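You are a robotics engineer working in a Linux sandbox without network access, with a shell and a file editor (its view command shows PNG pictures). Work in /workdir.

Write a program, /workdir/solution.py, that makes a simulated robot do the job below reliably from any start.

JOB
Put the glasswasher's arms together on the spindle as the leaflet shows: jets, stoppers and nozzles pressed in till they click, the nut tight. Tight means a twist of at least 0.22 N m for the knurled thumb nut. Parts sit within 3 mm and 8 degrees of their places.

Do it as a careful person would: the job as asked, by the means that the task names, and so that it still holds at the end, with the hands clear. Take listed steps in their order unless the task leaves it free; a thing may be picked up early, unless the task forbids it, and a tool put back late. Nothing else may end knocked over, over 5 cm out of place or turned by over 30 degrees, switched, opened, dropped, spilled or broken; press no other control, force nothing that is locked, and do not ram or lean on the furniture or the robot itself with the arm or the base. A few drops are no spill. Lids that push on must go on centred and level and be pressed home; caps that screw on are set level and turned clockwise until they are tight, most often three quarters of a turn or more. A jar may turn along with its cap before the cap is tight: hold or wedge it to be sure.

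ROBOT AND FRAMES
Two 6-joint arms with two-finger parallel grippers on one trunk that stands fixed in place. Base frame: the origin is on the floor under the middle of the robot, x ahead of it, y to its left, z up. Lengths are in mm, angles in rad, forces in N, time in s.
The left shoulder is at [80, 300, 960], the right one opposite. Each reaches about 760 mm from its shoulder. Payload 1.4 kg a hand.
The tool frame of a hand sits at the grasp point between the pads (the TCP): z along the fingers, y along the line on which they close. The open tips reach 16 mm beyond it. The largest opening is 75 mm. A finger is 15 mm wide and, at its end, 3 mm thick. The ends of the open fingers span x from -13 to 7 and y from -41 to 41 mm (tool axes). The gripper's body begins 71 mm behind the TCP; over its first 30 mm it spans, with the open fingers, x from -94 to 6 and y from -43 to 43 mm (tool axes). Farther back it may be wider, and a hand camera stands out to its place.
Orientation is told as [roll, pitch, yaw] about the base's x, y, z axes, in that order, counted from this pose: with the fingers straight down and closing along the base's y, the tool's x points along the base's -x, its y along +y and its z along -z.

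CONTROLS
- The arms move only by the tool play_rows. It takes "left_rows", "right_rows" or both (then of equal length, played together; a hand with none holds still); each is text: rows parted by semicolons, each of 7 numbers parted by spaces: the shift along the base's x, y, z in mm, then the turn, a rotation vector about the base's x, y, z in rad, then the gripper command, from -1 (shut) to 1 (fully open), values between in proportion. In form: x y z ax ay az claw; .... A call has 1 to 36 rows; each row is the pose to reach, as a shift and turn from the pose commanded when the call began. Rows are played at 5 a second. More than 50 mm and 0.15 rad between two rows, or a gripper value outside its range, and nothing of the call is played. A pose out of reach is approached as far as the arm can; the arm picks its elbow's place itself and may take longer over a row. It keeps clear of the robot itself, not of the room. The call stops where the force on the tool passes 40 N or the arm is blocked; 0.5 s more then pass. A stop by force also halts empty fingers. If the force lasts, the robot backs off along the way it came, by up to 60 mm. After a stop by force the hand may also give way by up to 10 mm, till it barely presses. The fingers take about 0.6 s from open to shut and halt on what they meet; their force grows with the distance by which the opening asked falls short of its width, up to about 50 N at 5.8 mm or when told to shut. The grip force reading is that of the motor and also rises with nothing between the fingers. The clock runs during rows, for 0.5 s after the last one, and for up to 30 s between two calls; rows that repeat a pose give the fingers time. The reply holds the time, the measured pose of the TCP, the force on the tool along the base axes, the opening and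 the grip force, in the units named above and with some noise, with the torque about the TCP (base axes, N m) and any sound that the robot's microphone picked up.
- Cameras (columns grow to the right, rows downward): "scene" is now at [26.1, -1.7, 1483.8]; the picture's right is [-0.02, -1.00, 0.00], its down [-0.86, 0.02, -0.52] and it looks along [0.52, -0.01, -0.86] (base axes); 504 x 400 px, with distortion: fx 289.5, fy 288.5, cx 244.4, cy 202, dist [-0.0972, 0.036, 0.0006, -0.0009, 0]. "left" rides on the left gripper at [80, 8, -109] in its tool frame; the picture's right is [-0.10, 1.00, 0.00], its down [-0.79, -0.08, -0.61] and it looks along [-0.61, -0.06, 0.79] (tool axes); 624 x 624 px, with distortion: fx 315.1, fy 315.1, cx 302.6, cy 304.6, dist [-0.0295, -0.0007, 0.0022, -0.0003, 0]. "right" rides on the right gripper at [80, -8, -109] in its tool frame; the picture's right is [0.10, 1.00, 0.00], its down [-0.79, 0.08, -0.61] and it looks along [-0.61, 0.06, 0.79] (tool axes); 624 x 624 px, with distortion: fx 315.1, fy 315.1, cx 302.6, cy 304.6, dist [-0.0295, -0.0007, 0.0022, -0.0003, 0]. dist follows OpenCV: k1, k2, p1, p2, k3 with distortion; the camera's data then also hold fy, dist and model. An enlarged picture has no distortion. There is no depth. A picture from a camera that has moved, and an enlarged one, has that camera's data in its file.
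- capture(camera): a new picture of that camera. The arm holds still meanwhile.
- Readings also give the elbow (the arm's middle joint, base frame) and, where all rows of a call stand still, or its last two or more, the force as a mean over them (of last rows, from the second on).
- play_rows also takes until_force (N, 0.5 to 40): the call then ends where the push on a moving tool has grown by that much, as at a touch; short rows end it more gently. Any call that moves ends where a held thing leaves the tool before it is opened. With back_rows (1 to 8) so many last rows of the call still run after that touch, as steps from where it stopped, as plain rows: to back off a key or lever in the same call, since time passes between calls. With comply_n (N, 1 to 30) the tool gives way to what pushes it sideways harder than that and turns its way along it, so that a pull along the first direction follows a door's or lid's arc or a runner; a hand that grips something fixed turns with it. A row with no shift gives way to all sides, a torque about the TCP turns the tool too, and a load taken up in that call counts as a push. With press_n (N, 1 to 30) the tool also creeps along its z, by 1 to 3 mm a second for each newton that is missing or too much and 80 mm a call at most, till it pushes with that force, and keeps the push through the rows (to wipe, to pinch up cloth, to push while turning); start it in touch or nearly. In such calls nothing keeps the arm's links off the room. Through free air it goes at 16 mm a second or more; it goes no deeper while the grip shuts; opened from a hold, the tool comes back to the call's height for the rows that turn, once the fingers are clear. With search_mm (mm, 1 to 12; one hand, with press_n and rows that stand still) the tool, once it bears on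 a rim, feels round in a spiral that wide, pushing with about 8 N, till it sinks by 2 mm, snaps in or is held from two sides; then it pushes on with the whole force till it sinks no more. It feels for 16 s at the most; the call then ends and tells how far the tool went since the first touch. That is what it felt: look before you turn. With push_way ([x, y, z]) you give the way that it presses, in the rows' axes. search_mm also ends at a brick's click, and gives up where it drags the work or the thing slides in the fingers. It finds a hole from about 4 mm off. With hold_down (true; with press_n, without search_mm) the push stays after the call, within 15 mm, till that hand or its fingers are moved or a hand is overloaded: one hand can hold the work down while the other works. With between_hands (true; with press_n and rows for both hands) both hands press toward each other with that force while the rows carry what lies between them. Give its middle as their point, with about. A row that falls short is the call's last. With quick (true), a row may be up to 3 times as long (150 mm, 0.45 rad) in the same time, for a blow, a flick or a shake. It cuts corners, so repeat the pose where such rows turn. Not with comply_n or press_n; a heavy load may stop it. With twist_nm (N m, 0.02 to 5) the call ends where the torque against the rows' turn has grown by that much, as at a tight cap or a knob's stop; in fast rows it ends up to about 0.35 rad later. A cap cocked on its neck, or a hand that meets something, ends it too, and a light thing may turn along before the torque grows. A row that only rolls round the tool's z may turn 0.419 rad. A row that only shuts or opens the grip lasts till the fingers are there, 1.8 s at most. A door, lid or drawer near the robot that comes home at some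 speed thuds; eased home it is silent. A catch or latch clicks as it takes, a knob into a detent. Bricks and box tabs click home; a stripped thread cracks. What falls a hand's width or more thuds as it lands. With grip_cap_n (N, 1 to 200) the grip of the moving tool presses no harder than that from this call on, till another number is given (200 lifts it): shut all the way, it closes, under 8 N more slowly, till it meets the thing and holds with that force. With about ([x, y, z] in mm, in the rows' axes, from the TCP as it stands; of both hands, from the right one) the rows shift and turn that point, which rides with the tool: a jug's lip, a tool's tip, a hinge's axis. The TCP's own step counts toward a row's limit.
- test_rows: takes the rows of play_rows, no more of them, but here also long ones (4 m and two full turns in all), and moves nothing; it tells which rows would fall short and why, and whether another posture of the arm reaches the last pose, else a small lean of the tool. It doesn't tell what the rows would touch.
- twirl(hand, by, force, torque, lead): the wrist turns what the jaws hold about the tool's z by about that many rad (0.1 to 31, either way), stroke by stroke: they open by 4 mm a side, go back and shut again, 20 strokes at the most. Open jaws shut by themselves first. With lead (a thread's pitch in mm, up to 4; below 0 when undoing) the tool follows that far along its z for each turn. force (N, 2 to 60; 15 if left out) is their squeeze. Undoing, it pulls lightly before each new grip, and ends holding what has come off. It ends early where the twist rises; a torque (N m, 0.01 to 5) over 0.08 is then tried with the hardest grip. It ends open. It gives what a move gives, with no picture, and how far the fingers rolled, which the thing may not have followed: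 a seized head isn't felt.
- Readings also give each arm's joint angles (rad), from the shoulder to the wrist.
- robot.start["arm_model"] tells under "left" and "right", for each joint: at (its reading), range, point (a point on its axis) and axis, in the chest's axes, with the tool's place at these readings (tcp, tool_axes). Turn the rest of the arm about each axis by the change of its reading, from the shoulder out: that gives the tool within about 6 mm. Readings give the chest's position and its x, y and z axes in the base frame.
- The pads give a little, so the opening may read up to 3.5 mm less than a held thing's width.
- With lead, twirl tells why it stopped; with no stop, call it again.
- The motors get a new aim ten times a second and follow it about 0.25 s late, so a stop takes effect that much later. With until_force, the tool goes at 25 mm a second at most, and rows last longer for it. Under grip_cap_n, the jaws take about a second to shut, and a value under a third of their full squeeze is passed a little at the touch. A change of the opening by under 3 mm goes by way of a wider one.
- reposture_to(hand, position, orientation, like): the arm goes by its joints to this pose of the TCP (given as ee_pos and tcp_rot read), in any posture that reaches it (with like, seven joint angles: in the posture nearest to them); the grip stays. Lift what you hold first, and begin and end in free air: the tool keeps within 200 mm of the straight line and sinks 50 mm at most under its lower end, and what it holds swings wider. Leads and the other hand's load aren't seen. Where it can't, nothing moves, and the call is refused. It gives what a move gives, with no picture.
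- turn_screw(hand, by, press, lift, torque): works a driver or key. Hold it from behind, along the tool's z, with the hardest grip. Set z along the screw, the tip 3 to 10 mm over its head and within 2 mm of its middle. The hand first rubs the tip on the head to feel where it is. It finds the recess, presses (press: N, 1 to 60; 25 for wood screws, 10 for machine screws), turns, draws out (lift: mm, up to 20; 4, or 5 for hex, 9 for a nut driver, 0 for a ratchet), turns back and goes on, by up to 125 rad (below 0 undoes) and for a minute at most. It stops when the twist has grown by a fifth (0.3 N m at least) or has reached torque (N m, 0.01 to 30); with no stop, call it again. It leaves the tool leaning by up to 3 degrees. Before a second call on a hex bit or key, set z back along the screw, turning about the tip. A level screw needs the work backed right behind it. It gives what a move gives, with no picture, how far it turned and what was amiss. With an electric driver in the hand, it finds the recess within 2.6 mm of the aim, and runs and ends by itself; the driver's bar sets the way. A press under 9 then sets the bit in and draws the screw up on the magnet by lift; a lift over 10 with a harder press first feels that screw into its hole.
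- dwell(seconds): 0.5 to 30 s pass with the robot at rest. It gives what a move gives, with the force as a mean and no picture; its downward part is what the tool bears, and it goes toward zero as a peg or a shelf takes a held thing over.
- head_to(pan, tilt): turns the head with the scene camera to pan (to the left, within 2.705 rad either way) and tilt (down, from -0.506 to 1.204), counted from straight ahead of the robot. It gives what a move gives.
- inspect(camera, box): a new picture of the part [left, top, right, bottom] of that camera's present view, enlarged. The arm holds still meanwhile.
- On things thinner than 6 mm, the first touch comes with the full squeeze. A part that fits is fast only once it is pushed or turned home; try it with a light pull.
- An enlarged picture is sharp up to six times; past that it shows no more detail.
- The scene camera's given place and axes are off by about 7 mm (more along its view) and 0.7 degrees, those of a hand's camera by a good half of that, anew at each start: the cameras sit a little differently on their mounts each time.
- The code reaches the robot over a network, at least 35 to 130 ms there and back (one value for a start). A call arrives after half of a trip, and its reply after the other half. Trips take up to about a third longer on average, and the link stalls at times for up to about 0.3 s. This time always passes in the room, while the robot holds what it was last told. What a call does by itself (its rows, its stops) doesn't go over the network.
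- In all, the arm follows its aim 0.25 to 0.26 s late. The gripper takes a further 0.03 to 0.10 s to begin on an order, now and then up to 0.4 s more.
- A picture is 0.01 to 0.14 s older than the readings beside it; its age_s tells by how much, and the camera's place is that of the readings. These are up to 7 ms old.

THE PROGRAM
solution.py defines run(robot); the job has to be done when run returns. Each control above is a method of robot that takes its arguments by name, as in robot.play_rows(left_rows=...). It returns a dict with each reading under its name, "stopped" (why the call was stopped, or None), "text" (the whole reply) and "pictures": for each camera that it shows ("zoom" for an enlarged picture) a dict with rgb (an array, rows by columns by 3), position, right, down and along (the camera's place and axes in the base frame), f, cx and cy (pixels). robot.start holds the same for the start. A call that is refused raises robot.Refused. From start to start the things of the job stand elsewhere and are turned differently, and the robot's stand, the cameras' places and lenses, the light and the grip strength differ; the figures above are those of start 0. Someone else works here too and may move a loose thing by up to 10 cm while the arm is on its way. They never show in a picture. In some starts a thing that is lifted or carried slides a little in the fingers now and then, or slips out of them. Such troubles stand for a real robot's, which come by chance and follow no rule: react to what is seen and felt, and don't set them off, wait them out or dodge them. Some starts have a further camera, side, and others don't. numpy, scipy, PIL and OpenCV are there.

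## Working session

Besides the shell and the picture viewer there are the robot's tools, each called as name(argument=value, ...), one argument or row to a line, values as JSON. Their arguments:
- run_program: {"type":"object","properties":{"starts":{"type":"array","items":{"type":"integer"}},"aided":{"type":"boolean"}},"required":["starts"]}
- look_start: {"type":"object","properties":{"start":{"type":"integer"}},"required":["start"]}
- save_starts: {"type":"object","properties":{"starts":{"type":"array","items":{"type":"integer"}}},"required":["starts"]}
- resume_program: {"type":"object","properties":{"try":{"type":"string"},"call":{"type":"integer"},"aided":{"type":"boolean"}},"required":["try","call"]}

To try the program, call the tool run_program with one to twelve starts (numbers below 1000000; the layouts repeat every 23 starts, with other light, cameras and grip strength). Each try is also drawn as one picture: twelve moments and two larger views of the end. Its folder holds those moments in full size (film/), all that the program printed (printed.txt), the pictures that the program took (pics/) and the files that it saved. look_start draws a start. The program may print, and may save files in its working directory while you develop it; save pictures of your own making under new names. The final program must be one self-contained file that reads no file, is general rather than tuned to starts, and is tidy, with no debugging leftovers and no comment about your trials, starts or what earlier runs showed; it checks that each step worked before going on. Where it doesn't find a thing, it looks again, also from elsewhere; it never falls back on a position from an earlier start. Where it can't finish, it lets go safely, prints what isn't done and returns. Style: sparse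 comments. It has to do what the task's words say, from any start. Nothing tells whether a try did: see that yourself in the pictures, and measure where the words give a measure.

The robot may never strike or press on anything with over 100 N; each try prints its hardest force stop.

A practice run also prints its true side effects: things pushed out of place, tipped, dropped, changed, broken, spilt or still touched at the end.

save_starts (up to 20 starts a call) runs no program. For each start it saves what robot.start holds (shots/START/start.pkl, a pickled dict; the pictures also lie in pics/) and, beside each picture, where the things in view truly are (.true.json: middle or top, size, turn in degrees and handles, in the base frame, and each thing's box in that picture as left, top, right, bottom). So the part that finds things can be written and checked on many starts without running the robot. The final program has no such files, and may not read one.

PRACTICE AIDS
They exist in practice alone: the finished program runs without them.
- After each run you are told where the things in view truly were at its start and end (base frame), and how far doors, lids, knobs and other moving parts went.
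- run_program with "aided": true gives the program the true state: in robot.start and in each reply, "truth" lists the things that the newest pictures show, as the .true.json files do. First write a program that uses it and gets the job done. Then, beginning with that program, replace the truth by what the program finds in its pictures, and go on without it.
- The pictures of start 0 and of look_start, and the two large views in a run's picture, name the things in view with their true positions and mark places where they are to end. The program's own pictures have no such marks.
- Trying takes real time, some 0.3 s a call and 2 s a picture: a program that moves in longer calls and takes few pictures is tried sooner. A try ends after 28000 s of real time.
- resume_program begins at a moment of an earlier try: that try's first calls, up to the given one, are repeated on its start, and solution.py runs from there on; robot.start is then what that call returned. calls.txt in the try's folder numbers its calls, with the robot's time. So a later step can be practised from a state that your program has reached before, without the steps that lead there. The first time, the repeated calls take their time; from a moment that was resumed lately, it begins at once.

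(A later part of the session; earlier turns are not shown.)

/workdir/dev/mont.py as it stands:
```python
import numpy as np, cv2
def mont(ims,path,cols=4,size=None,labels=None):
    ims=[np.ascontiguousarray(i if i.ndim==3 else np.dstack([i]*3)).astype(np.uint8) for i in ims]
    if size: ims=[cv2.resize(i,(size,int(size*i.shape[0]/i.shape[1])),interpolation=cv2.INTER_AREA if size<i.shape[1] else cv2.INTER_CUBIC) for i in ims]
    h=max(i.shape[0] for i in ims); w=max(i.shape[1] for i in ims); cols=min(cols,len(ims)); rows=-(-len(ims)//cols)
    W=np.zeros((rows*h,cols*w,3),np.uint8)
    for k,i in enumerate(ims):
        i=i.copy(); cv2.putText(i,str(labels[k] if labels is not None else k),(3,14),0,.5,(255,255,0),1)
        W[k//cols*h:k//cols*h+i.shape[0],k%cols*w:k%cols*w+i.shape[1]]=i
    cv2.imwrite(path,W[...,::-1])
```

View /workdir/pics/m.png

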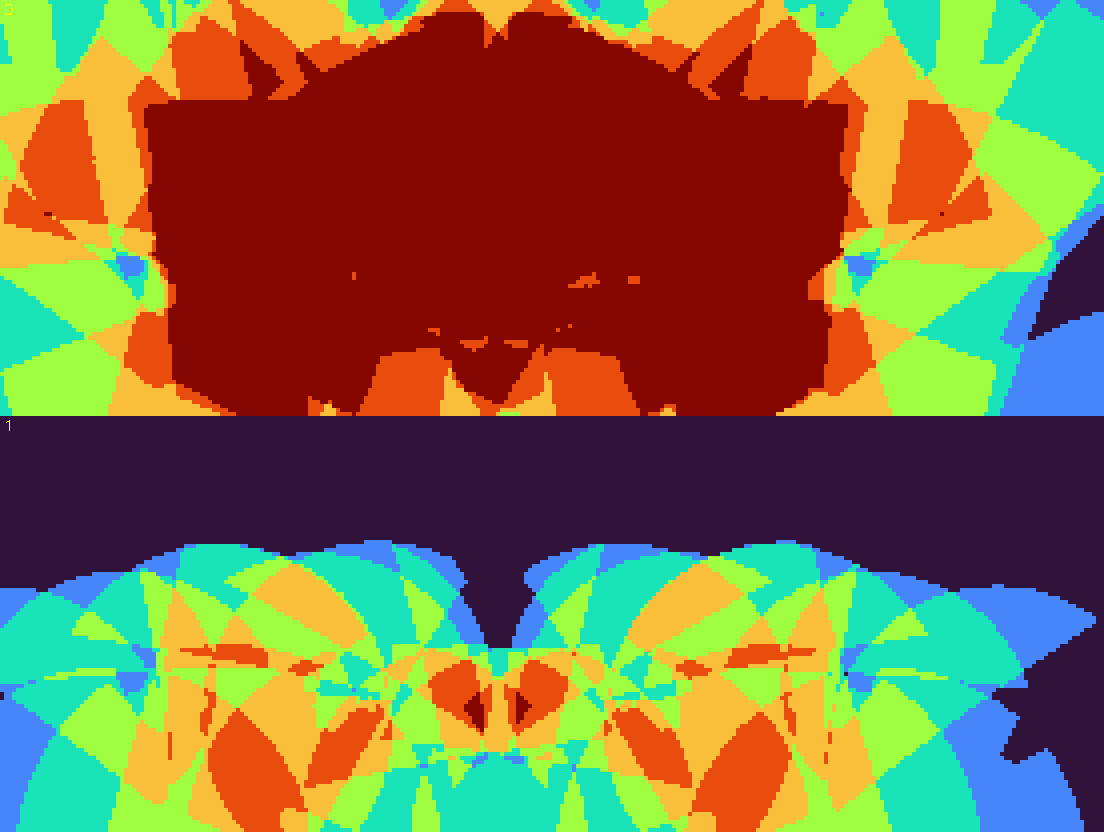

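```bash
cd /workdir; ls; ls src dev; wc -l src/*.py
```

```text
dev
pics
runs
shots
solution.py
src
start0
dev:
__pycache__
ard.py
base.py
fit.py
kin.py
lib.py
mont.py
sfm.py
t_cal.py

src:
a_geometry.py
b_kinematics.py
c_shapes.py
d_models.py
e_edges.py
f_calibration.py
g_arm.py
  165 src/a_geometry.py
  130 src/b_kinematics.py
   40 src/c_shapes.py
   18 src/d_models.py
  143 src/e_edges.py
  180 src/f_calibration.py
  134 src/g_arm.py
  810 total
```

```bash
cd /workdir; cat src/a_geometry.py src/b_kinematics.py src/c_shapes.py src/d_models.py
```

```text
"""Assembles the glasswasher's wash and rinse arms on their spindle.

The hand cameras survey the table and calibrate both arms. Each part is then
measured closely, gripped, measured again in the hand, fitted and checked.
Lengths are in mm and angles in rad.
"""
from copy import copy
from functools import lru_cache

import cv2
import numpy as np
from scipy import ndimage, sparse
from scipy.sparse.csgraph import connected_components
from scipy.spatial import ConvexHull
from scipy.spatial.transform import Rotation

DEG = np.pi / 180
UP = np.array([0., 0., 1.])
TOOL_DOWN = np.diag([-1., 1., -1.])
TABLE = 740.  # the calibration shifts the frame until the table top lies here
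SIDES = {"right": -1, "left": 1}
JOINTS = [0, 1, 3, 4, 5, 6]


class Trouble(Exception):
    """A step did not work out."""


def vec(*values):
    return np.array(values, float)


def norm(v):
    return np.linalg.norm(v, axis=-1)


def unit(v):
    return v / np.maximum(norm(v), 1e-12)[..., None]


def wrap(angle, period=2 * np.pi):
    return (angle + period / 2) % period - period / 2


def skew(v):
    x, y, z = np.moveaxis(np.asarray(v, float), -1, 0)
    o = 0 * x
    return np.stack([o, -z, y, z, o, -x, -y, x, o], -1).reshape(x.shape + (3, 3))


def turn(v):
    return cv2.Rodrigues(np.asarray(v, float))[0]


def turn_of(matrix):
    return Rotation.from_matrix(matrix).as_rotvec()


def nearest_rotation(matrix):
    u, _, vt = np.linalg.svd(matrix)
    return u @ vt


def frame(rotation=None, position=(0, 0, 0)):
    pose = np.eye(4)
    if rotation is not None:
        pose[:3, :3] = rotation
    pose[:3, 3] = position
    return pose


def level(position, yaw=0.):
    return frame(turn(yaw * UP), position)


def yaw_of(pose):
    return np.arctan2(pose[1, 0], pose[0, 0])


def inverse(pose):
    return frame(pose[:3, :3].T, -pose[:3, 3] @ pose[:3, :3])


def apply(pose, points):
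    return np.asarray(points, float) @ pose[:3, :3].T + pose[:3, 3]


def moved(pose, shift=(0, 0, 0), rotation=(0, 0, 0)):
    return frame(turn(rotation) @ pose[:3, :3], pose[:3, 3] + shift)


def gap(pose, origin):
    """Shift and rotation vector that lead from origin to pose."""
    return np.r_[pose[:3, 3] - origin[:3, 3], turn_of(pose[:3, :3] @ origin[:3, :3].T)]


def tool_axes(heading, lean):
    """Fingers close level; with lean > 0 they point forward along the heading."""
    return turn(heading * UP) @ turn([0, -lean, 0]) @ TOOL_DOWN


def tip_onto(a, b):
    """Smallest rotation that takes direction a to b."""
    axis = np.cross(a, b)
    if norm(axis) < 1e-9:
        return np.eye(3) if a @ b > 0 else turn(np.pi * unit(np.cross(a, [.6, .8, .1])))
    return turn(unit(axis) * np.arctan2(norm(axis), a @ b))


def tilt_of(pose):
    return np.arccos(np.clip(pose[2, 2], -1, 1))


class Picture:
    """A hand camera's picture; pose is the best estimate of the camera's true pose."""

    def __init__(self, data, side, joints, play, opening):
        self.rgb = np.asarray(data["rgb"], np.uint8)
        self.side, self.joints, self.play, self.opening = side, joints, play, opening
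        self.f = data["f"]
        self.matrix = np.array([[self.f, 0, data["cx"]], [0, data.get("fy", self.f), data["cy"]], [0, 0, 1.]])
        self.dist = np.array(data.get("dist", np.zeros(5)), float)
        axes = nearest_rotation(np.c_[data["right"], data["down"], data["along"]])
        self.read = frame(axes, data["position"])
        self.pose = self.read.copy()
        self.tool = None
        self.size = vec(self.rgb.shape[1], self.rgb.shape[0])

    @property
    def eye(self):
        return self.pose[:3, 3]

    def local(self, points):
        return (np.asarray(points, float) - self.eye) @ self.pose[:3, :3]

    def project(self, points):
        p = self.local(points)
        depth = np.maximum(p[..., 2], 1.)
        x, y = np.clip(p[..., 0] / depth, -2, 2), np.clip(p[..., 1] / depth, -2, 2)
        if self.dist.any():
            k1, k2, p1, p2, k3 = self.dist
            r2 = x * x + y * y
            s = 1 + r2 * (k1 + r2 * (k2 + r2 * k3))
            x, y = (x * s + 2 * p1 * x * y + p2 * (r2 + 2 * x * x),
                    y * s + 2 * p2 * x * y + p1 * (r2 + 2 * y * y))
        k = self.matrix
        return np.stack([x * k[0, 0] + k[0, 2], y * k[1, 1] + k[1, 2]], -1)

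    def normalise(self, pixels):
        pixels = np.asarray(pixels, float).reshape(-1, 1, 2)
        return cv2.undistortPoints(pixels, self.matrix, self.dist).reshape(-1, 2)

    def rays(self, pixels):
        xy = self.normalise(pixels)
        return unit(np.c_[xy, np.ones(len(xy))]) @ self.pose[:3, :3].T

    def shows(self, pixels, margin=2):
        return ((pixels >= margin) & (pixels <= self.size - 1 - margin)).all(-1)


def sample(image, pixels):
    pixels = np.asarray(pixels, np.float32)
    flat = pixels.reshape(-1, pixels.shape[-2], 2)
    values = cv2.remap(image, flat, None, cv2.INTER_LINEAR, borderMode=cv2.BORDER_REPLICATE)
    return values.reshape(pixels.shape[:-1] + image.shape[2:])


class Chain:
    """An arm's kinematics as the motors tell it, and a fitted model of the true arm."""

    HOME = vec(0, 0, np.pi / 2, np.pi / 2, np.pi / 2, 0)
    # Errors: a shift and turn before each joint, the camera's mount, sag, and each joint's play.
    MEAN = np.r_[0, 0, 0, 0, -.85 * DEG, 0, 0, 0, 0, 0, .3 * DEG, 0, np.zeros(30),
                 vec(.03, .01, .48, .9) * DEG, vec(-.11, -.05, 0, -.06, -.1, -.13) * DEG]
    SPREAD = np.r_[(np.array([[10, 5, 3, .15, .45, .35], [.4, .3, .5, .1, .45, .1], [.4, .3, .5, .1, .4, .1],
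                              [.6, .3, .4, .1, 2.6, .1], [.3, .3, .4, 1.5, .1, .1], [.3, .3, .5, .5, .1, 2.9],
                              [2.8, 2.8, 2.6, .3, .3, .3]]) * [1, 1, 1, DEG, DEG, DEG]).ravel(),
                   vec(.02, .02, .15, .25) * DEG, np.full(6, .03 * DEG)]

    def __init__(self, model, chest):
        self.at = np.array(model["at"])[JOINTS]
        self.limits = np.array(model["range"])[JOINTS]
        self.points = np.array(model["point"])[JOINTS] + chest
        self.axes = unit(np.array(model["axis"])[JOINTS])
        self.tool = frame(nearest_rotation(np.array(model["tool_axes"]).T), np.array(model["tcp"]) + chest)
        self.tool, self.axes, self.points = self.walk(self.HOME)[:3]
        self.at = self.HOME
        self.shoulder = self.points[0]
        self.errors = self.MEAN.copy()
        self.grip = np.eye(4)  # the fingers' true frame within the flange's tool frame

    def walk(self, q, links=None):
        rotation, shift = np.eye(3), np.zeros(3)
        axes, points, frames = [], [], []
        for j in range(6):
            p = self.points[j]
            frames.append(rotation)
            if links is not None:
                step = turn(links[j, 3:])
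                shift = shift + rotation @ (links[j, :3] + p - step @ p)
                rotation = rotation @ step
            axes.append(rotation @ self.axes[j])
            points.append(rotation @ p + shift)
            step = turn(self.axes[j] * (q[j] - self.at[j]))
            shift = shift + rotation @ (p - step @ p)
            rotation = rotation @ step
        return frame(rotation, shift) @ self.tool, np.array(axes), np.array(points), frames

    def forward(self, q):
        return self.walk(q)[0]

    def weight_moments(self, q):
        tool, axes, p, _ = self.walk(q)
        masses = [(1, 1.4, (p[1] + p[2]) / 2), (2, 1.1, (p[2] + p[3]) / 2), (4, .8, (p[3] + p[5]) / 2),
                  (5, .9, apply(tool, [-44, 0, -110]))]
        moments = np.zeros(6)
        for last, mass, centre in masses:
            lever = centre - p[:last + 1]
            moments[:last + 1] += mass * 9.81e-3 * (axes[:last + 1, 1] * lever[:, 0] - axes[:last + 1, 0] * lever[:, 1])
        return moments[1:5]

    def true_walk(self, q, play):
        bent = q + self.errors[46:] * play
        bent[1:5] += self.errors[42:46] * self.weight_moments(q)
        return self.walk(bent, self.errors[:36].reshape(6, 6))

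    def true_tool(self, q, play=0.):
        return self.true_walk(q, play)[0] @ self.grip

    def true_camera(self, picture):
        """The camera's true pose and its derivatives by the errors."""
        q = picture.joints
        tool, axes, points, frames = self.true_walk(q, picture.play)
        mount = inverse(self.forward(q)) @ picture.read
        pose = tool @ moved(mount, self.errors[36:39], self.errors[39:42])
        blocks = []
        for axes_j, origin in zip(frames + [tool[:3, :3]], [*points, pose[:3, 3]]):
            blocks.append(np.block([[axes_j, skew(origin - pose[:3, 3]) @ axes_j], [np.zeros((3, 3)), axes_j]]))
        by_joint = np.c_[np.cross(axes, pose[:3, 3] - points), axes].T
        blocks += [by_joint[:, 1:5] * self.weight_moments(q), by_joint * picture.play]
        return pose, np.hstack(blocks)

    def place(self, picture):
        picture.pose = self.true_camera(picture)[0]
        picture.tool = self.true_tool(picture.joints, picture.play)

    def angles(self, pose):
        """Closed-form angles of the elbow-up posture for an ideal arm, or None."""
        p = self.points
        offset = apply(inverse(self.tool), [p[5, 0], p[5, 1], p[4, 2]])
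        wrist = apply(pose, offset) - self.shoulder
        bearing = np.arctan2(wrist[1], wrist[0])
        axes = turn(-bearing * UP) @ pose[:3, :3]
        pitch = np.arctan2(axes[0, 2], -axes[2, 2])
        drop = p[3, 2] - p[4, 2]
        u = norm(wrist[:2]) - drop * np.sin(pitch) - (p[1, 0] - p[0, 0])
        v = wrist[2] + drop * np.cos(pitch) - (p[1, 2] - p[0, 2])
        upper, fore = norm(p[2] - p[1]), norm(p[3] - p[2])
        bend = (u * u + v * v - upper ** 2 - fore ** 2) / (2 * upper * fore)
        if abs(bend) > 1.06:
            return None
        bend = np.arccos(np.clip(bend, -1, 1))
        shoulder = np.arctan2(u, v) - np.arctan2(fore * np.sin(bend), upper + fore * np.cos(bend))
        elbow = bend + np.arcsin((p[3, 2] - p[2, 2]) / fore)
        across = np.arcsin(np.clip(axes[1, 2], -1, 1))
        rest = turn([-across, 0, 0]) @ turn([0, pitch, 0]) @ axes
        signs = np.sign(self.axes.sum(1))
        return vec(bearing * signs[0], shoulder, elbow, np.pi - pitch - shoulder - elbow,
                   np.pi / 2 + across * signs[4], np.arctan2(-rest[0, 1], rest[1, 1]) * signs[5])

    def solve(self, pose, forward=None):
        """Angles at which the given forward map, by default the motors' own, yields the pose."""
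        forward = forward or self.forward
        aim = pose
        for _ in range(8):
            q = self.angles(aim)
            if q is None:
                return None
            miss = inverse(forward(q)) @ pose
            if norm(miss[:3, 3]) < .03 and np.trace(miss) > 4 - 1e-7:
                return q
            aim = aim @ miss
        return q if norm(miss[:3, 3]) < .5 else None

    def room(self, q):
        """Least distance of any joint from its end or from the stretched elbow."""
        return min((q - self.limits[:, 0]).min(), (self.limits[:, 1] - q).min(), q[2] - .45)

    def reach(self, pose, margin=.04):
        """Motor angles that bring the true tool to the pose, or None."""
        q = self.angles(pose)
        if q is None or self.room(q) < -.3:
            return None
        q = self.solve(pose, self.true_tool)
        return q if q is not None and self.room(q) >= margin else None


class Solid:
    """A convex piece of a thing, with the circles on it that show as edges."""

    def __init__(self, points, colour, rims=()):
        self.points, self.colour, self.rims = np.asarray(points, float), colour, rims
        self.planes = np.unique(ConvexHull(self.points).equations.round(5), axis=0)
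        self.centre = (self.points.min(0) + self.points.max(0)) / 2
        self.radius = norm(self.points - self.centre).max()

    def crossing(self, eye, points):
        """Where each ray from the eye enters the solid (1 at the point itself); inf for a miss."""
        rays = points - eye
        entry = np.full(len(points), np.inf)
        near = norm(np.cross(unit(rays), self.centre - eye)) < self.radius
        if near.any():
            slope = rays[near] @ self.planes[:, :3].T
            t = -(self.planes[:, :3] @ eye + self.planes[:, 3]) / np.where(np.abs(slope) < 1e-9, 1e-9, slope)
            first, last = np.where(slope < 0, t, -np.inf).max(1), np.where(slope >= 0, t, np.inf).min(1)
            entry[near] = np.where((first < last) & (last > 0), first, np.inf)
        return entry

    def distance(self, points):
        """A lower bound of each point's distance from the solid; negative inside."""
        return (points @ self.planes[:, :3].T + self.planes[:, 3]).max(1)


def circle(radius, z, x=0., y=0., count=40):
    angles = np.arange(count) * 2 * np.pi / count
    return np.c_[x + radius * np.cos(angles), y + radius * np.sin(angles), np.full(count, z)]


def lathe(profile, colour, x=0., y=0., rims=()):
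    """A solid of revolution from (radius, height) pairs; rims are such pairs too."""
    return Solid(np.vstack([circle(r, z, x, y) for r, z in profile]), colour, [(r, z, x, y) for r, z in rims])


def box(xs, ys, zs, colour):
    return Solid([(x, y, z) for x in xs for y in ys for z in zs], colour)


@lru_cache(64)
def gripper_at(opening):
    waist = [(6, 0, -10.5), (6, 8.1, -10.5), (-24, 0, -10.5), (-32, 5.5, -10.5)]
    tip = [(6, 0, 16), (6, 2.8, 16.4), (-5.3, 0, 16), (-9, 2.8, 15.5), (-18, 0, 1), *waist]
    blade = [(6, 0, -52), (6, 25, -52), (-50, 0, -52), (-94, 22, -52), (-62, 12, -32), *waist]
    root = [(x, y, z) for x in (-94, 6) for y in (3, 26) for z in (-50, -69)]
    solids = [Solid((np.array(piece) + [0, opening / 2, 0]) * [1, side, 1], "black")
              for piece in (tip, blade, root) for side in (-1, 1)]
    return solids + [box((-94, 7), (-43, 43), (-61, -88), None), box((-94, -70), (-43, 43), (-88, -110), None),
                     lathe([(30, -88), (30, -185)], None, x=-44), box((-20, 85), (-14, 14), (-118, -130), None),
                     box((62, 112), (-26, 26), (-98, -142), None)]


def gripper(opening):
    """The gripper's pieces in the tool frame: fingertips, blades, roots, body, and last the camera."""
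    return gripper_at(round(opening * 5) / 5)
```

```bash
cd /workdir; cat src/e_edges.py src/f_calibration.py src/g_arm.py; cat dev/lib.py
```

```text
def smooth_step(values, low, high):
    return np.clip((values - low) / (high - low), 0, 1)


def likeness(rgb, colour, white):
    """How much each pixel looks like the named colour, from 0 to 1."""
    r, g, b = np.moveaxis((rgb + np.float32(6)) / white, -1, 0)
    top, low = np.maximum(np.maximum(r, g), b), np.minimum(np.minimum(r, g), b)
    if colour == "blue":
        return smooth_step(b / r, 1.25, 1.7)
    if colour == "red":
        return smooth_step(r / np.maximum(g, b), 1.75, 2.3) * smooth_step(g / b, 1.7, 1.35)
    if colour == "yellow":
        return smooth_step(g / b, 1.45, 1.95) * smooth_step(r / g, 1.95, 1.6)
    if colour == "green":
        return smooth_step(g / np.maximum(r, b), 1.08, 1.3)
    if colour == "black":
        return smooth_step(r / b, 1.26, 1.1) * smooth_step(top / low, 1.5, 1.3) * smooth_step(top, 1.75, 1.3)
    if colour == "white":
        return smooth_step(top / low, 1.3, 1.15) * smooth_step(low, 1.5, 2.1)
    return smooth_step(r / g, 1.19, 1.1) * smooth_step(top / low, 1.55, 1.35) * smooth_step(low, .8, 1.15)


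def resample(corners, pixels, spacing):
    """Even samples along a closed polygon: points in space and their directions."""
    lengths = norm(np.roll(pixels, -1, 0) - pixels)
    ends = np.cumsum(lengths)
    count = int(np.clip(ends[-1] / spacing, 12, 400))
    along = (np.arange(count) + .5) * ends[-1] / count
    index = np.searchsorted(ends, along)
    steps = (np.roll(corners, -1, 0) - corners)[index]
    return corners[index] + steps * (1 - (ends[index] - along) / lengths[index])[:, None], unit(steps)


def outline(picture, solids, pose, hidden_by=(), spacing=5.):
    """The edges that a thing shows: points and directions in its own frame, and their colours."""
    eye = apply(inverse(pose), picture.eye)
    found = []
    for solid in solids:
        local = picture.local(apply(pose, solid.points))
        if local[:, 2].min() < 15 or solid.colour is None:
            continue
        flat = (local[:, :2] / local[:, 2:] * picture.f).astype(np.float32)
        hull = cv2.convexHull(flat, returnPoints=False).ravel()
        curves = [(solid.points[hull], flat[hull], solid.colour)]
        for r, z, x, y in solid.rims:
            if (eye[2] - z) * np.sign(z - solid.centre[2]) > 5:
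                ring = circle(r, z, x, y)
                curves.append((ring, picture.project(apply(pose, ring)), ""))
        for corners, pixels, colour in curves:
            points, ways = resample(corners, pixels, spacing)
            keep = picture.shows(picture.project(apply(pose, points)), 6)
            for other in solids:
                if other is not solid and keep.any():
                    keep &= other.crossing(eye, points) > (1e9 if other.colour == colour else 1.002)
            found.append((points[keep], ways[keep], np.full(keep.sum(), colour, object)))
    if not found:
        return np.zeros((0, 3)), np.zeros((0, 3)), np.zeros(0, object)
    points, ways, colours = map(np.concatenate, zip(*found))
    keep = in_sight(picture, apply(pose, points), hidden_by)
    return points[keep], ways[keep], colours[keep]


def in_sight(picture, points, hidden_by):
    keep = np.ones(len(points), bool)
    for solids, pose in hidden_by:
        back = inverse(pose)
        eye, local = apply(back, picture.eye), apply(back, points)
        for solid in solids:
            keep &= solid.crossing(eye, local) > 1
    return keep


def find_edges(picture, points, ways, colours, reach):
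    """Looks across each edge for the likeliest step: its pixel, the normal and its strength."""
    pixels = picture.project(points)
    along = unit(picture.project(points + .2 * ways) - pixels)
    normals = np.c_[along[:, 1], -along[:, 0]]
    step = max(.5, reach / 20)
    offsets = np.arange(-reach - 8 * step, reach + 8.1 * step, step)
    lines = pixels[:, None] + offsets[:, None] * normals[:, None]
    profile = np.mean([sample(picture.rgb, lines + k * along[:, None]) for k in (-1.5, 0, 1.5)], 0, np.float32)
    slope = ndimage.gaussian_filter1d(profile, max(.8 / step, 1.), axis=1, order=1)
    strength = norm(slope) / step
    weight = np.sqrt(strength / (profile.mean(-1) + 30))
    for colour in set(colours) - {""}:
        rows = colours == colour
        inside = ndimage.uniform_filter1d(likeness(profile[rows], colour, picture.white), 3, axis=1)
        weight[rows] *= .15 + np.maximum(np.roll(inside, 4, 1) - np.roll(inside, -4, 1), 0)
    peak = (strength >= np.roll(strength, 1, 1)) & (strength > np.roll(strength, -1, 1)) & (np.abs(offsets) <= reach)
    score = weight * peak * np.exp(-.5 * (offsets / reach) ** 2)
    best = np.clip(score.argmax(1), 1, len(offsets) - 2)
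    rows = np.arange(len(best))
    a, b, c = (strength[rows, best + k] for k in (-1, 0, 1))
    shift = offsets[best] + step * np.clip(.5 * (a - c) / np.minimum(a - 2 * b + c, -1e-6), -.5, .5)
    return pixels + shift[:, None] * normals, normals, smooth_step(score[rows, best], .03, .16)


def fit_pose(views, solids, pose, spread, reaches, pivot=(0, 0, 0), prior=None):
    """Fits a thing's pose to its edges in several pictures.

    views holds (picture, what hides it) pairs, spread the prior's deviations (shift of the pivot, then
    turn), and reaches the search widths in mm. Returns the pose, the share of its edges that are seen
    where they belong, and the covariance.
    """
    prior = pose if prior is None else prior
    spread = np.asarray(spread, float)
    stiffness = np.linalg.inv(spread) if spread.ndim == 2 else np.diag(spread ** -2.)
    hinge = frame(position=pivot)
    share, hessian = 0., stiffness
    for reach in reaches:
        edges = []
        for picture, hidden_by in views:
            scale = picture.f / max(picture.local(apply(pose, pivot))[2], 60)
            points, ways, colours = outline(picture, solids, pose, hidden_by)
            if len(points) > 5:
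                width = max(reach * scale, 2.)
                found = find_edges(picture, apply(pose, points), ways @ pose[:3, :3].T, colours, width)
                edges.append((picture, points, width, max(1., .2 * scale), *found))
        if not edges:
            return pose, 0., np.linalg.inv(stiffness)
        for softness in (.6, .35, .25, .2):
            centre = apply(pose, pivot)
            hessian, gradient = stiffness.copy(), stiffness @ gap(pose @ hinge, prior @ hinge)
            good = total = 0
            for picture, points, width, near, pixels, normals, strength in edges:
                world = apply(pose, points)
                local = picture.local(world)
                miss = ((picture.project(world) - pixels) * normals).sum(1)
                slope = np.c_[normals, -(normals * local[:, :2]).sum(1) / local[:, 2]] * (picture.f / local[:, 2:])
                slope = slope @ picture.pose[:3, :3].T
                jacobian = np.c_[slope, np.cross(world - centre, slope)]
                weight = strength / (1 + (miss / max(softness * width, .6 * near)) ** 2) ** 2
                weight /= (.5 * near) ** 2 * (4 + len(points) / 25)
                hessian += jacobian.T * weight @ jacobian
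                gradient += jacobian.T @ (weight * miss)
                good, total = good + (strength * (np.abs(miss) < 1.2 * near)).sum(), total + len(points)
            step = -np.linalg.solve(hessian, gradient)
            pose = moved(pose @ hinge, step[:3], step[3:]) @ inverse(hinge)
            share = good / total
    return pose, share, np.linalg.inv(hessian)


def gripper_outline(picture, grow):
    """Mask of the pixels that the gripper may cover."""
    mask = np.zeros(picture.rgb.shape[:2], np.uint8)
    for solid in gripper(picture.opening)[:-2]:
        pixels = picture.project(apply(picture.tool, solid.points))
        cv2.fillConvexPoly(mask, cv2.convexHull(pixels.round().astype(np.int32)), 1)
    return cv2.dilate(mask, np.ones((2 * grow + 1,) * 2, np.uint8)) > 0


def gripper_grey(picture):
    """The gripper's colour, which serves as the reference for neutral grey and for brightness."""
    patch = [(x, side * (picture.opening / 2 + y), z) for side in (-1, 1)
             for x, y, z in ((5, 9, -35), (5, 12, -45), (5, 18, -45), (5, 14, -40))]
    return np.median(sample(picture.rgb, picture.project(apply(picture.tool, patch))[None])[0], 0) + np.float32(6)


def fit_fingers(chain, pictures):
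    """Finds where the fingers truly are from the one thing that all of a hand's pictures share."""
    still = copy(pictures[0])
    still.rgb = np.median([picture.rgb for picture in pictures], 0).astype(np.uint8)
    still.white = gripper_grey(still)
    cover = [([box((-150, 30), (-80, 80), (-44, -95), None)], still.tool)]
    tool, share, _ = fit_pose([(still, cover)], gripper(still.opening)[:4], still.tool,
                              vec(3, 3, 3, .005, .005, .005), (6, 4, 2, 1, .7))
    if share > .4:
        chain.grip = chain.grip @ inverse(still.tool) @ tool
    return share


def keypoints(picture):
    sift = cv2.SIFT_create(1500, contrastThreshold=.015, enable_precise_upscale=True)
    free = (~gripper_outline(picture, 16)).astype(np.uint8)
    points, descriptors = sift.detectAndCompute(cv2.cvtColor(picture.rgb, cv2.COLOR_RGB2GRAY), free)
    small = [k for k, point in enumerate(points) if point.size < 14]
    if len(small) < 2:
        return np.zeros((0, 2)), np.zeros((0, 128), np.float32)
    descriptors = descriptors[small]
    return np.array([points[k].pt for k in small]), np.sqrt(descriptors / descriptors.sum(1, keepdims=True))


def match_keypoints(pictures):
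    """All keypoints (picture, pixel) and the index pairs of those that look alike."""
    features = [keypoints(picture) for picture in pictures]
    first = np.cumsum([0] + [len(f[0]) for f in features])
    pairs = []
    for i, (_, one) in enumerate(features):
        for j, (_, other) in enumerate(features[:i]):
            if not len(one) or not len(other):
                continue
            alike = one @ other.T
            rows, best = np.arange(len(one)), alike.argmax(1)
            top, mutual = alike[rows, best], alike.argmax(0)[best] == rows
            alike[rows, best] = 0
            good = mutual & (1 - top < .66 * (1 - alike.max(1)))
            pairs.append(np.c_[first[i] + rows[good], first[j] + best[good]])
    owners = np.repeat(np.arange(len(pictures)), np.diff(first))
    return owners, np.vstack([p.normalise(f[0]) for p, f in zip(pictures, features) if len(f[0])]), np.vstack(pairs)


class Calibration:
    """Adjusts both arms' errors, and a small deviation of each picture, to what the pictures show."""

    DEVIATION = vec(.5, .5, .5, .09 * DEG, .09 * DEG, .09 * DEG)

    def __init__(self, chains, pictures):
        self.chains, self.pictures = chains, pictures
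        self.count = len(Chain.MEAN)
        self.mean = np.r_[Chain.MEAN, Chain.MEAN, np.zeros(6 * len(pictures))]
        spread = np.r_[Chain.SPREAD, Chain.SPREAD, np.tile(self.DEVIATION, len(pictures))]
        covariance = np.diag(spread ** 2)
        heights = [2, self.count + 2]
        covariance[np.ix_(heights, heights)] += 15 ** 2
        self.stiffness = np.linalg.inv(covariance)
        self.state = self.mean.copy()
        self.owners, self.seen, self.pairs = match_keypoints(pictures)
        self.update()

    def update(self):
        n = self.count
        self.slopes = np.c_[np.zeros((6 * len(self.pictures), 2 * n)), np.eye(6 * len(self.pictures))]
        for k, (side, chain) in enumerate(self.chains.items()):
            chain.errors = self.state[k * n:k * n + n]
            for i, picture in enumerate(self.pictures):
                if picture.side == side:
                    pose, self.slopes[6 * i:6 * i + 6, k * n:k * n + n] = chain.true_camera(picture)
                    own = self.state[2 * n + 6 * i:2 * n + 6 * i + 6]
                    picture.pose = moved(pose, own[:3], own[3:])
                    picture.tool = picture.pose @ inverse(pose) @ chain.true_tool(picture.joints, picture.play)
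        self.poses = np.array([picture.pose for picture in self.pictures])

    def step(self, hessian, gradient):
        total = self.slopes.T @ hessian @ self.slopes + self.stiffness
        change = -np.linalg.solve(total, self.slopes.T @ gradient + self.stiffness @ (self.state - self.mean))
        self.state = self.state + change
        self.update()
        return self.slopes @ change

    def rays(self, owners, seen):
        return unit(np.einsum("nij,nj->ni", self.poses[owners, :3, :3], np.c_[seen, np.ones(len(seen))]))

    def pair_misses(self):
        """By what angle the two rays of each pair miss each other, and its derivatives."""
        a, b = self.owners[self.pairs.T]
        u, v = self.rays(self.owners, self.seen)[self.pairs.T]
        base = self.poses[b, :3, 3] - self.poses[a, :3, 3]
        normal = np.cross(u, v)
        by_u, by_v = np.cross(u, np.cross(v, base)), np.cross(v, np.cross(base, u))
        scale = np.sqrt(norm(by_u) ** 2 + norm(by_v) ** 2) + 1e-6
        miss = (normal * base).sum(1) / scale
        by_base = normal / scale[:, None] - (miss / norm(base) ** 2)[:, None] * base
        ahead = ((np.cross(base, v) * normal).sum(1) > 0) & ((np.cross(base, u) * normal).sum(1) > 0)
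        return miss, np.c_[-by_base, by_u / scale[:, None], by_base, by_v / scale[:, None]], ahead

    def align_pairs(self):
        columns = (6 * self.owners[self.pairs][:, :, None] + np.arange(6)).ravel()
        for tolerance in (.06, .04, .03, .02, .014, .01, .007, .005, .003, .002, .0015):
            miss, slopes, ahead = self.pair_misses()
            root = ahead / (1 + (miss / tolerance) ** 2) / max(.002, 1.5 * tolerance)
            jacobian = sparse.csr_matrix(((slopes * root[:, None]).ravel(), columns, np.arange(0, slopes.size + 1, 12)),
                                         (len(miss), 6 * len(self.pictures)))
            self.step((jacobian.T @ jacobian).toarray(), jacobian.T @ (miss * root))

    def tracks(self):
        miss, _, ahead = self.pair_misses()
        pairs = self.pairs[ahead & (np.abs(miss) < .003)]
        graph = sparse.coo_matrix((np.ones(len(pairs)), pairs.T), (len(self.owners),) * 2)
        labels = connected_components(graph, directed=False)[1]
        keys, counts = np.unique(labels * 1000 + self.owners, return_counts=True)
        keep = (np.bincount(labels)[labels] >= 2) & ~np.isin(labels, keys[counts > 1] // 1000)
        return self.owners[keep], np.unique(labels[keep], return_inverse=True)[1], self.seen[keep]

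    def adjust(self, marks=()):
        """Bundle adjustment; marks are (height, [(picture index, normalised pixel), ...]) of parts on the table."""
        owners, ids, seen = self.tracks()
        free = ids.max() + 1
        for k, (_, sightings) in enumerate(marks):
            owners = np.r_[owners, [s[0] for s in sightings]]
            ids = np.r_[ids, [free + k] * len(sightings)]
            seen = np.r_[seen, [s[1] for s in sightings]]
        heights = np.array([height for height, _ in marks])
        points = meeting_points(self.poses[owners, :3, 3], self.rays(owners, seen), ids)
        rows = np.arange(0, 2 * len(ids) + 1)
        for tolerance in (3, 2, 1.2, .8, .6, .5, .5):
            axes, lever = self.poses[owners, :3, :3], points[ids] - self.poses[owners, :3, 3]
            local = np.einsum("nji,nj->ni", axes, lever)
            depth = np.maximum(local[:, 2:], 30)
            miss = 315 * (local[:, :2] / depth - seen)
            root = (local[:, 2] > 60) / (1 + (norm(miss) / (2 * tolerance)) ** 2) / .4
            slope = np.concatenate([np.broadcast_to(np.eye(2), (len(ids), 2, 2)), -(local[:, :2] / depth)[..., None]], 2)
            slope = slope @ axes.transpose(0, 2, 1) * (315 * root / depth[:, 0])[:, None, None]
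            miss = (miss * root[:, None]).ravel()
            by_camera = sparse.csr_matrix((np.concatenate([-slope, slope @ skew(lever)], 2).ravel(),
                                           np.repeat(6 * owners[:, None] + np.arange(6), 2, 0).ravel(), 6 * rows),
                                          (len(miss), 6 * len(self.pictures)))
            by_point = sparse.csr_matrix((slope.ravel(), np.repeat(3 * ids[:, None] + np.arange(3), 2, 0).ravel(), 3 * rows))
            blocks = np.tile(1e-5 * np.eye(3), (len(points), 1, 1))
            np.add.at(blocks, ids, slope.transpose(0, 2, 1) @ slope)
            pull = by_point.T @ miss
            if len(marks):
                off = points[free:, 2] - heights
                weight = 1 / (1 + ((off - np.median(off)) / tolerance / 2) ** 2) ** 2 / .5 ** 2
                blocks[free:, 2, 2] += weight
                pull[3 * free + 2::3] += weight * off
            loose = sparse.bsr_matrix((np.linalg.inv(blocks), np.arange(len(points)), np.arange(len(points) + 1)))
            link = by_camera.T @ by_point
            change = self.step((by_camera.T @ by_camera - link @ loose @ link.T).toarray(),
                               by_camera.T @ miss - link @ (loose @ pull))
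            points -= (loose @ (pull + link.T @ change)).reshape(-1, 3)
        good = np.bincount(ids, root > 1.5, len(points))
        return points[:free][good[:free] >= 3]


def meeting_points(origins, rays, ids):
    across = np.eye(3) - rays[:, :, None] * rays[:, None]
    left, right = np.tile(1e-9 * np.eye(3), (ids.max() + 1, 1, 1)), np.zeros((ids.max() + 1, 3, 1))
    np.add.at(left, ids, across)
    np.add.at(right, ids, across @ origins[..., None])
    return np.linalg.solve(left, right)[..., 0]


class Arm:
    """Moves one arm. Its soft joints trail the command by a lag of friction, which is learnt and made up for."""

    STIFFNESS = vec(80, 80, 80, 10, 10, 10)  # N m per rad
    BAND = vec(5, 20, 16, 15, 12, 10) / 1000

    def __init__(self, robot, side):
        self.robot, self.side = robot, side
        self.chain = Chain(robot.start["arm_model"][side], np.array(robot.start["chest position"]))
        self.ahead, self.behind = self.BAND.copy(), -self.BAND
        self.claw, self.way, self.lost = 1., np.zeros(6), False
        self.read(robot.start)
        self.aim = self.q

    def read(self, reply):
        roll, pitch, yaw = reply[self.side + "_tcp_rot"]
        axes = turn(yaw * UP) @ turn([0, pitch, 0]) @ turn([roll, 0, 0]) @ TOOL_DOWN
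        joints = np.array(reply[self.side + "_joint angles"])[JOINTS]
        finer = self.chain.solve(frame(axes, reply[self.side + "_ee_pos"]))
        self.q = joints if finer is None or np.abs(finer - joints).max() > .05 else finer
        self.opening = reply[self.side + "_opening"]
        self.force = np.array(reply.get(self.side + "_mean force", reply[self.side + "_ft_force"]))
        self.torque = np.array(reply[self.side + "_torque"])
        self.reply = reply

    @property
    def pose(self):
        return self.chain.true_tool(self.q, self.way)

    def wait(self, seconds):
        self.read(self.robot.dwell(seconds=seconds))

    def send(self, aims, claw=None, **options):
        """Plays commanded joint angles as rows; tells why the call was stopped, if it was."""
        self.claw = self.claw if claw is None else claw
        for first in range(0, len(aims), 36):
            origin = self.chain.forward(self.aim)
            rows = [[*gap(self.chain.forward(aim), origin), self.claw] for aim in aims[first:first + 36]]
            text = "; ".join(" ".join(f"{value:.5f}" for value in row) for row in rows)
            self.read(self.robot.play_rows(**{self.side + "_rows": text}, **options))
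            self.aim = aims[first + len(rows) - 1]
            self.lost |= any("out of reach" in key for key in self.reply)
            if self.reply["stopped"]:
                self.aim, self.lost = self.q, True
                break
        return self.reply["stopped"]

    def resync(self):
        """After a stop the command is no longer known; this sets it anew, in free air."""
        if self.lost:
            pose = self.chain.forward(self.q)
            angles = Rotation.from_matrix(pose[:3, :3] @ TOOL_DOWN).as_euler("xyz")
            try:
                self.robot.reposture_to(hand=self.side, position=pose[:3, 3].tolist(), orientation=angles.tolist(),
                                        like=np.insert(self.q, 2, 0).tolist())
                self.aim, self.lost = self.q, False
                self.wait(.5)
            except self.robot.Refused:
                pass

    def rows_to(self, start, end, step):
        """Even joint steps in which the tool goes no farther than step."""
        count = int(np.abs(end - start)[:3].max() / .12) + 1
        while True:
            path = np.linspace(start, end, count + 1)
            poses = [self.chain.forward(q) for q in path]
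            worst = max(max(norm(g[:3]) / step, norm(g[3:]) / .14) for g in map(gap, poses[1:], poses))
            if worst <= 1:
                return list(path[1:])
            count = max(count + 1, int(count * worst))

    def follow(self, path, step=45., rest=2, claw=None, free=True, **options):
        """Takes the joints through these angles, each led by its lag, and eases out."""
        aims, last, way = [self.aim], self.q, np.zeros(6)
        for q in path:
            moves = np.abs(q - last) > .0007
            way = np.where(moves, np.sign(q - last), way)
            last = np.where(moves, q, last)
            lead = np.select([way > 0, way < 0], [self.ahead, self.behind], self.aim - self.q)
            if len(aims) == 1 and step < 45:
                aims += self.rows_to(self.aim, self.q + lead, 45.)
            aims += self.rows_to(aims[-1], last + lead, step)
        aims[-1:] = [aims[-1] + share * (aims[-2] - aims[-1]) for share in (.45, .18, .05, 0)]
        stopped = self.send(aims[1:] + aims[-1:] * rest, claw, **options)
        lag = self.aim - self.q
        self.way = np.where(np.abs(lag) > .3 * self.BAND, np.sign(lag), self.way)
        if free and not self.lost:
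            learn = .5 * (way == self.way) * (np.abs(lag) < 3 * self.BAND)
            self.ahead += learn * (way > 0) * (lag - self.ahead)
            self.behind += learn * (way < 0) * (lag - self.behind)
        return stopped

    def jacobian(self, point, q=None):
        _, axes, points, _ = self.chain.true_walk(self.q if q is None else q, self.way)
        return np.c_[np.cross(axes, point - points), axes].T

    def nudge(self, goal, point=(0, 0, 0), step=3., **options):
        """A short, exact move of a point of the tool, which spares the wrist small changes."""
        q = self.chain.reach(goal, -.02)
        if q is None:
            raise Trouble("out of reach")
        spared = (np.abs(q - self.q) < .012) & (np.arange(6) >= 4)
        q = np.where(spared, self.q, q)
        miss = apply(goal, point) - apply(self.chain.true_tool(q, self.way), point)
        q[:3] += np.linalg.solve(self.jacobian(apply(goal, point), q)[:3, :3], miss)
        return self.follow([q], step, **options)

    def line(self, end, start=None, step=15.):
        """Joint angles along a straight line of the true tool."""
        start = self.pose if start is None else start
        whole = gap(end, start)
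        count = int(max(norm(whole[:3]) / step, norm(whole[3:]) / .1)) + 1
        path = [self.chain.reach(moved(start, *np.split(whole * k / count, 2)), -.02) for k in range(1, count + 1)]
        if any(q is None for q in path):
            raise Trouble("out of reach")
        return path

    def glide(self, end, step=20., **options):
        return self.follow(self.line(end, step=step), step, **options)

    def set_opening(self, opening, **options):
        self.send([self.aim] * 3, float(np.clip(opening / 37.5 - 1, -1, 1)), **options)

    def look(self, window=None):
        """A picture of the hand camera, or of a window of its view."""
        if window is None:
            data = self.robot.capture(camera=self.side)["pictures"][self.side]
        else:
            data = self.robot.inspect(camera=self.side, box=window)["pictures"]["zoom"]
        picture = Picture(data, self.side, self.q, self.way, self.opening)
        self.chain.place(picture)
        return picture
import glob,pickle,sys,os,time
sys.path.insert(0,'/workdir/dev')
for _f in sorted(glob.glob('/workdir/src/*.py')): exec(compile(open(_f).read(),_f,'exec'))
from mont import mont
np.set_printoptions(precision=2,suppress=True,linewidth=200)
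def load_old(path):
    L=pickle.load(open(path+'/log.pkl','rb')); am=L[0]['read']['arm_model']
    chains={h:Chain(am[h],vec(0,0,960)) for h in SIDES}; P=[]; qp={h:np.array(am[h]['at'])[JOINTS] for h in SIDES}; pl={h:np.zeros(6) for h in SIDES}
    for l in L:
        h=l['hand']; q=np.array(l['read'][h+'_joint angles'])[JOINTS]
        pl[h]=np.clip(pl[h]+(q-qp[h])/.004,-1,1); qp[h]=q
        p=Picture(l['pic'],h,q,pl[h],l['read'][h+'_opening']); p.tag=l['tag']; chains[h].place(p); P.append(p)
    truth=list({(t['name'],tuple(t['centre'])):t for l in L for t in l['read'].get('truth',[])}.values())
    return chains,P,truth
def revive(ds):
    out=[]
    for d in ds:
        p=Picture.__new__(Picture); p.__dict__.update(d); out.append(p)
    return out
def loadP(path): return revive(pickle.load(open(path,'rb')))
def flip(im): return np.ascontiguousarray(im[::-1,::-1])
def draw(im,p,solids,pose,hidden=(),col=(0,255,0),k=1,spacing=3):
    pts,_,_=outline(p,solids,pose,hidden,spacing)
    for u in p.project(apply(pose,pts)): cv2.circle(im,tuple(((u+.5)*k*16-8).round().astype(int)),10,col,-1,cv2.LINE_AA,4)
    return im
def gam(im,g=.6): return (255*(im/255.)**g).astype(np.uint8)
```

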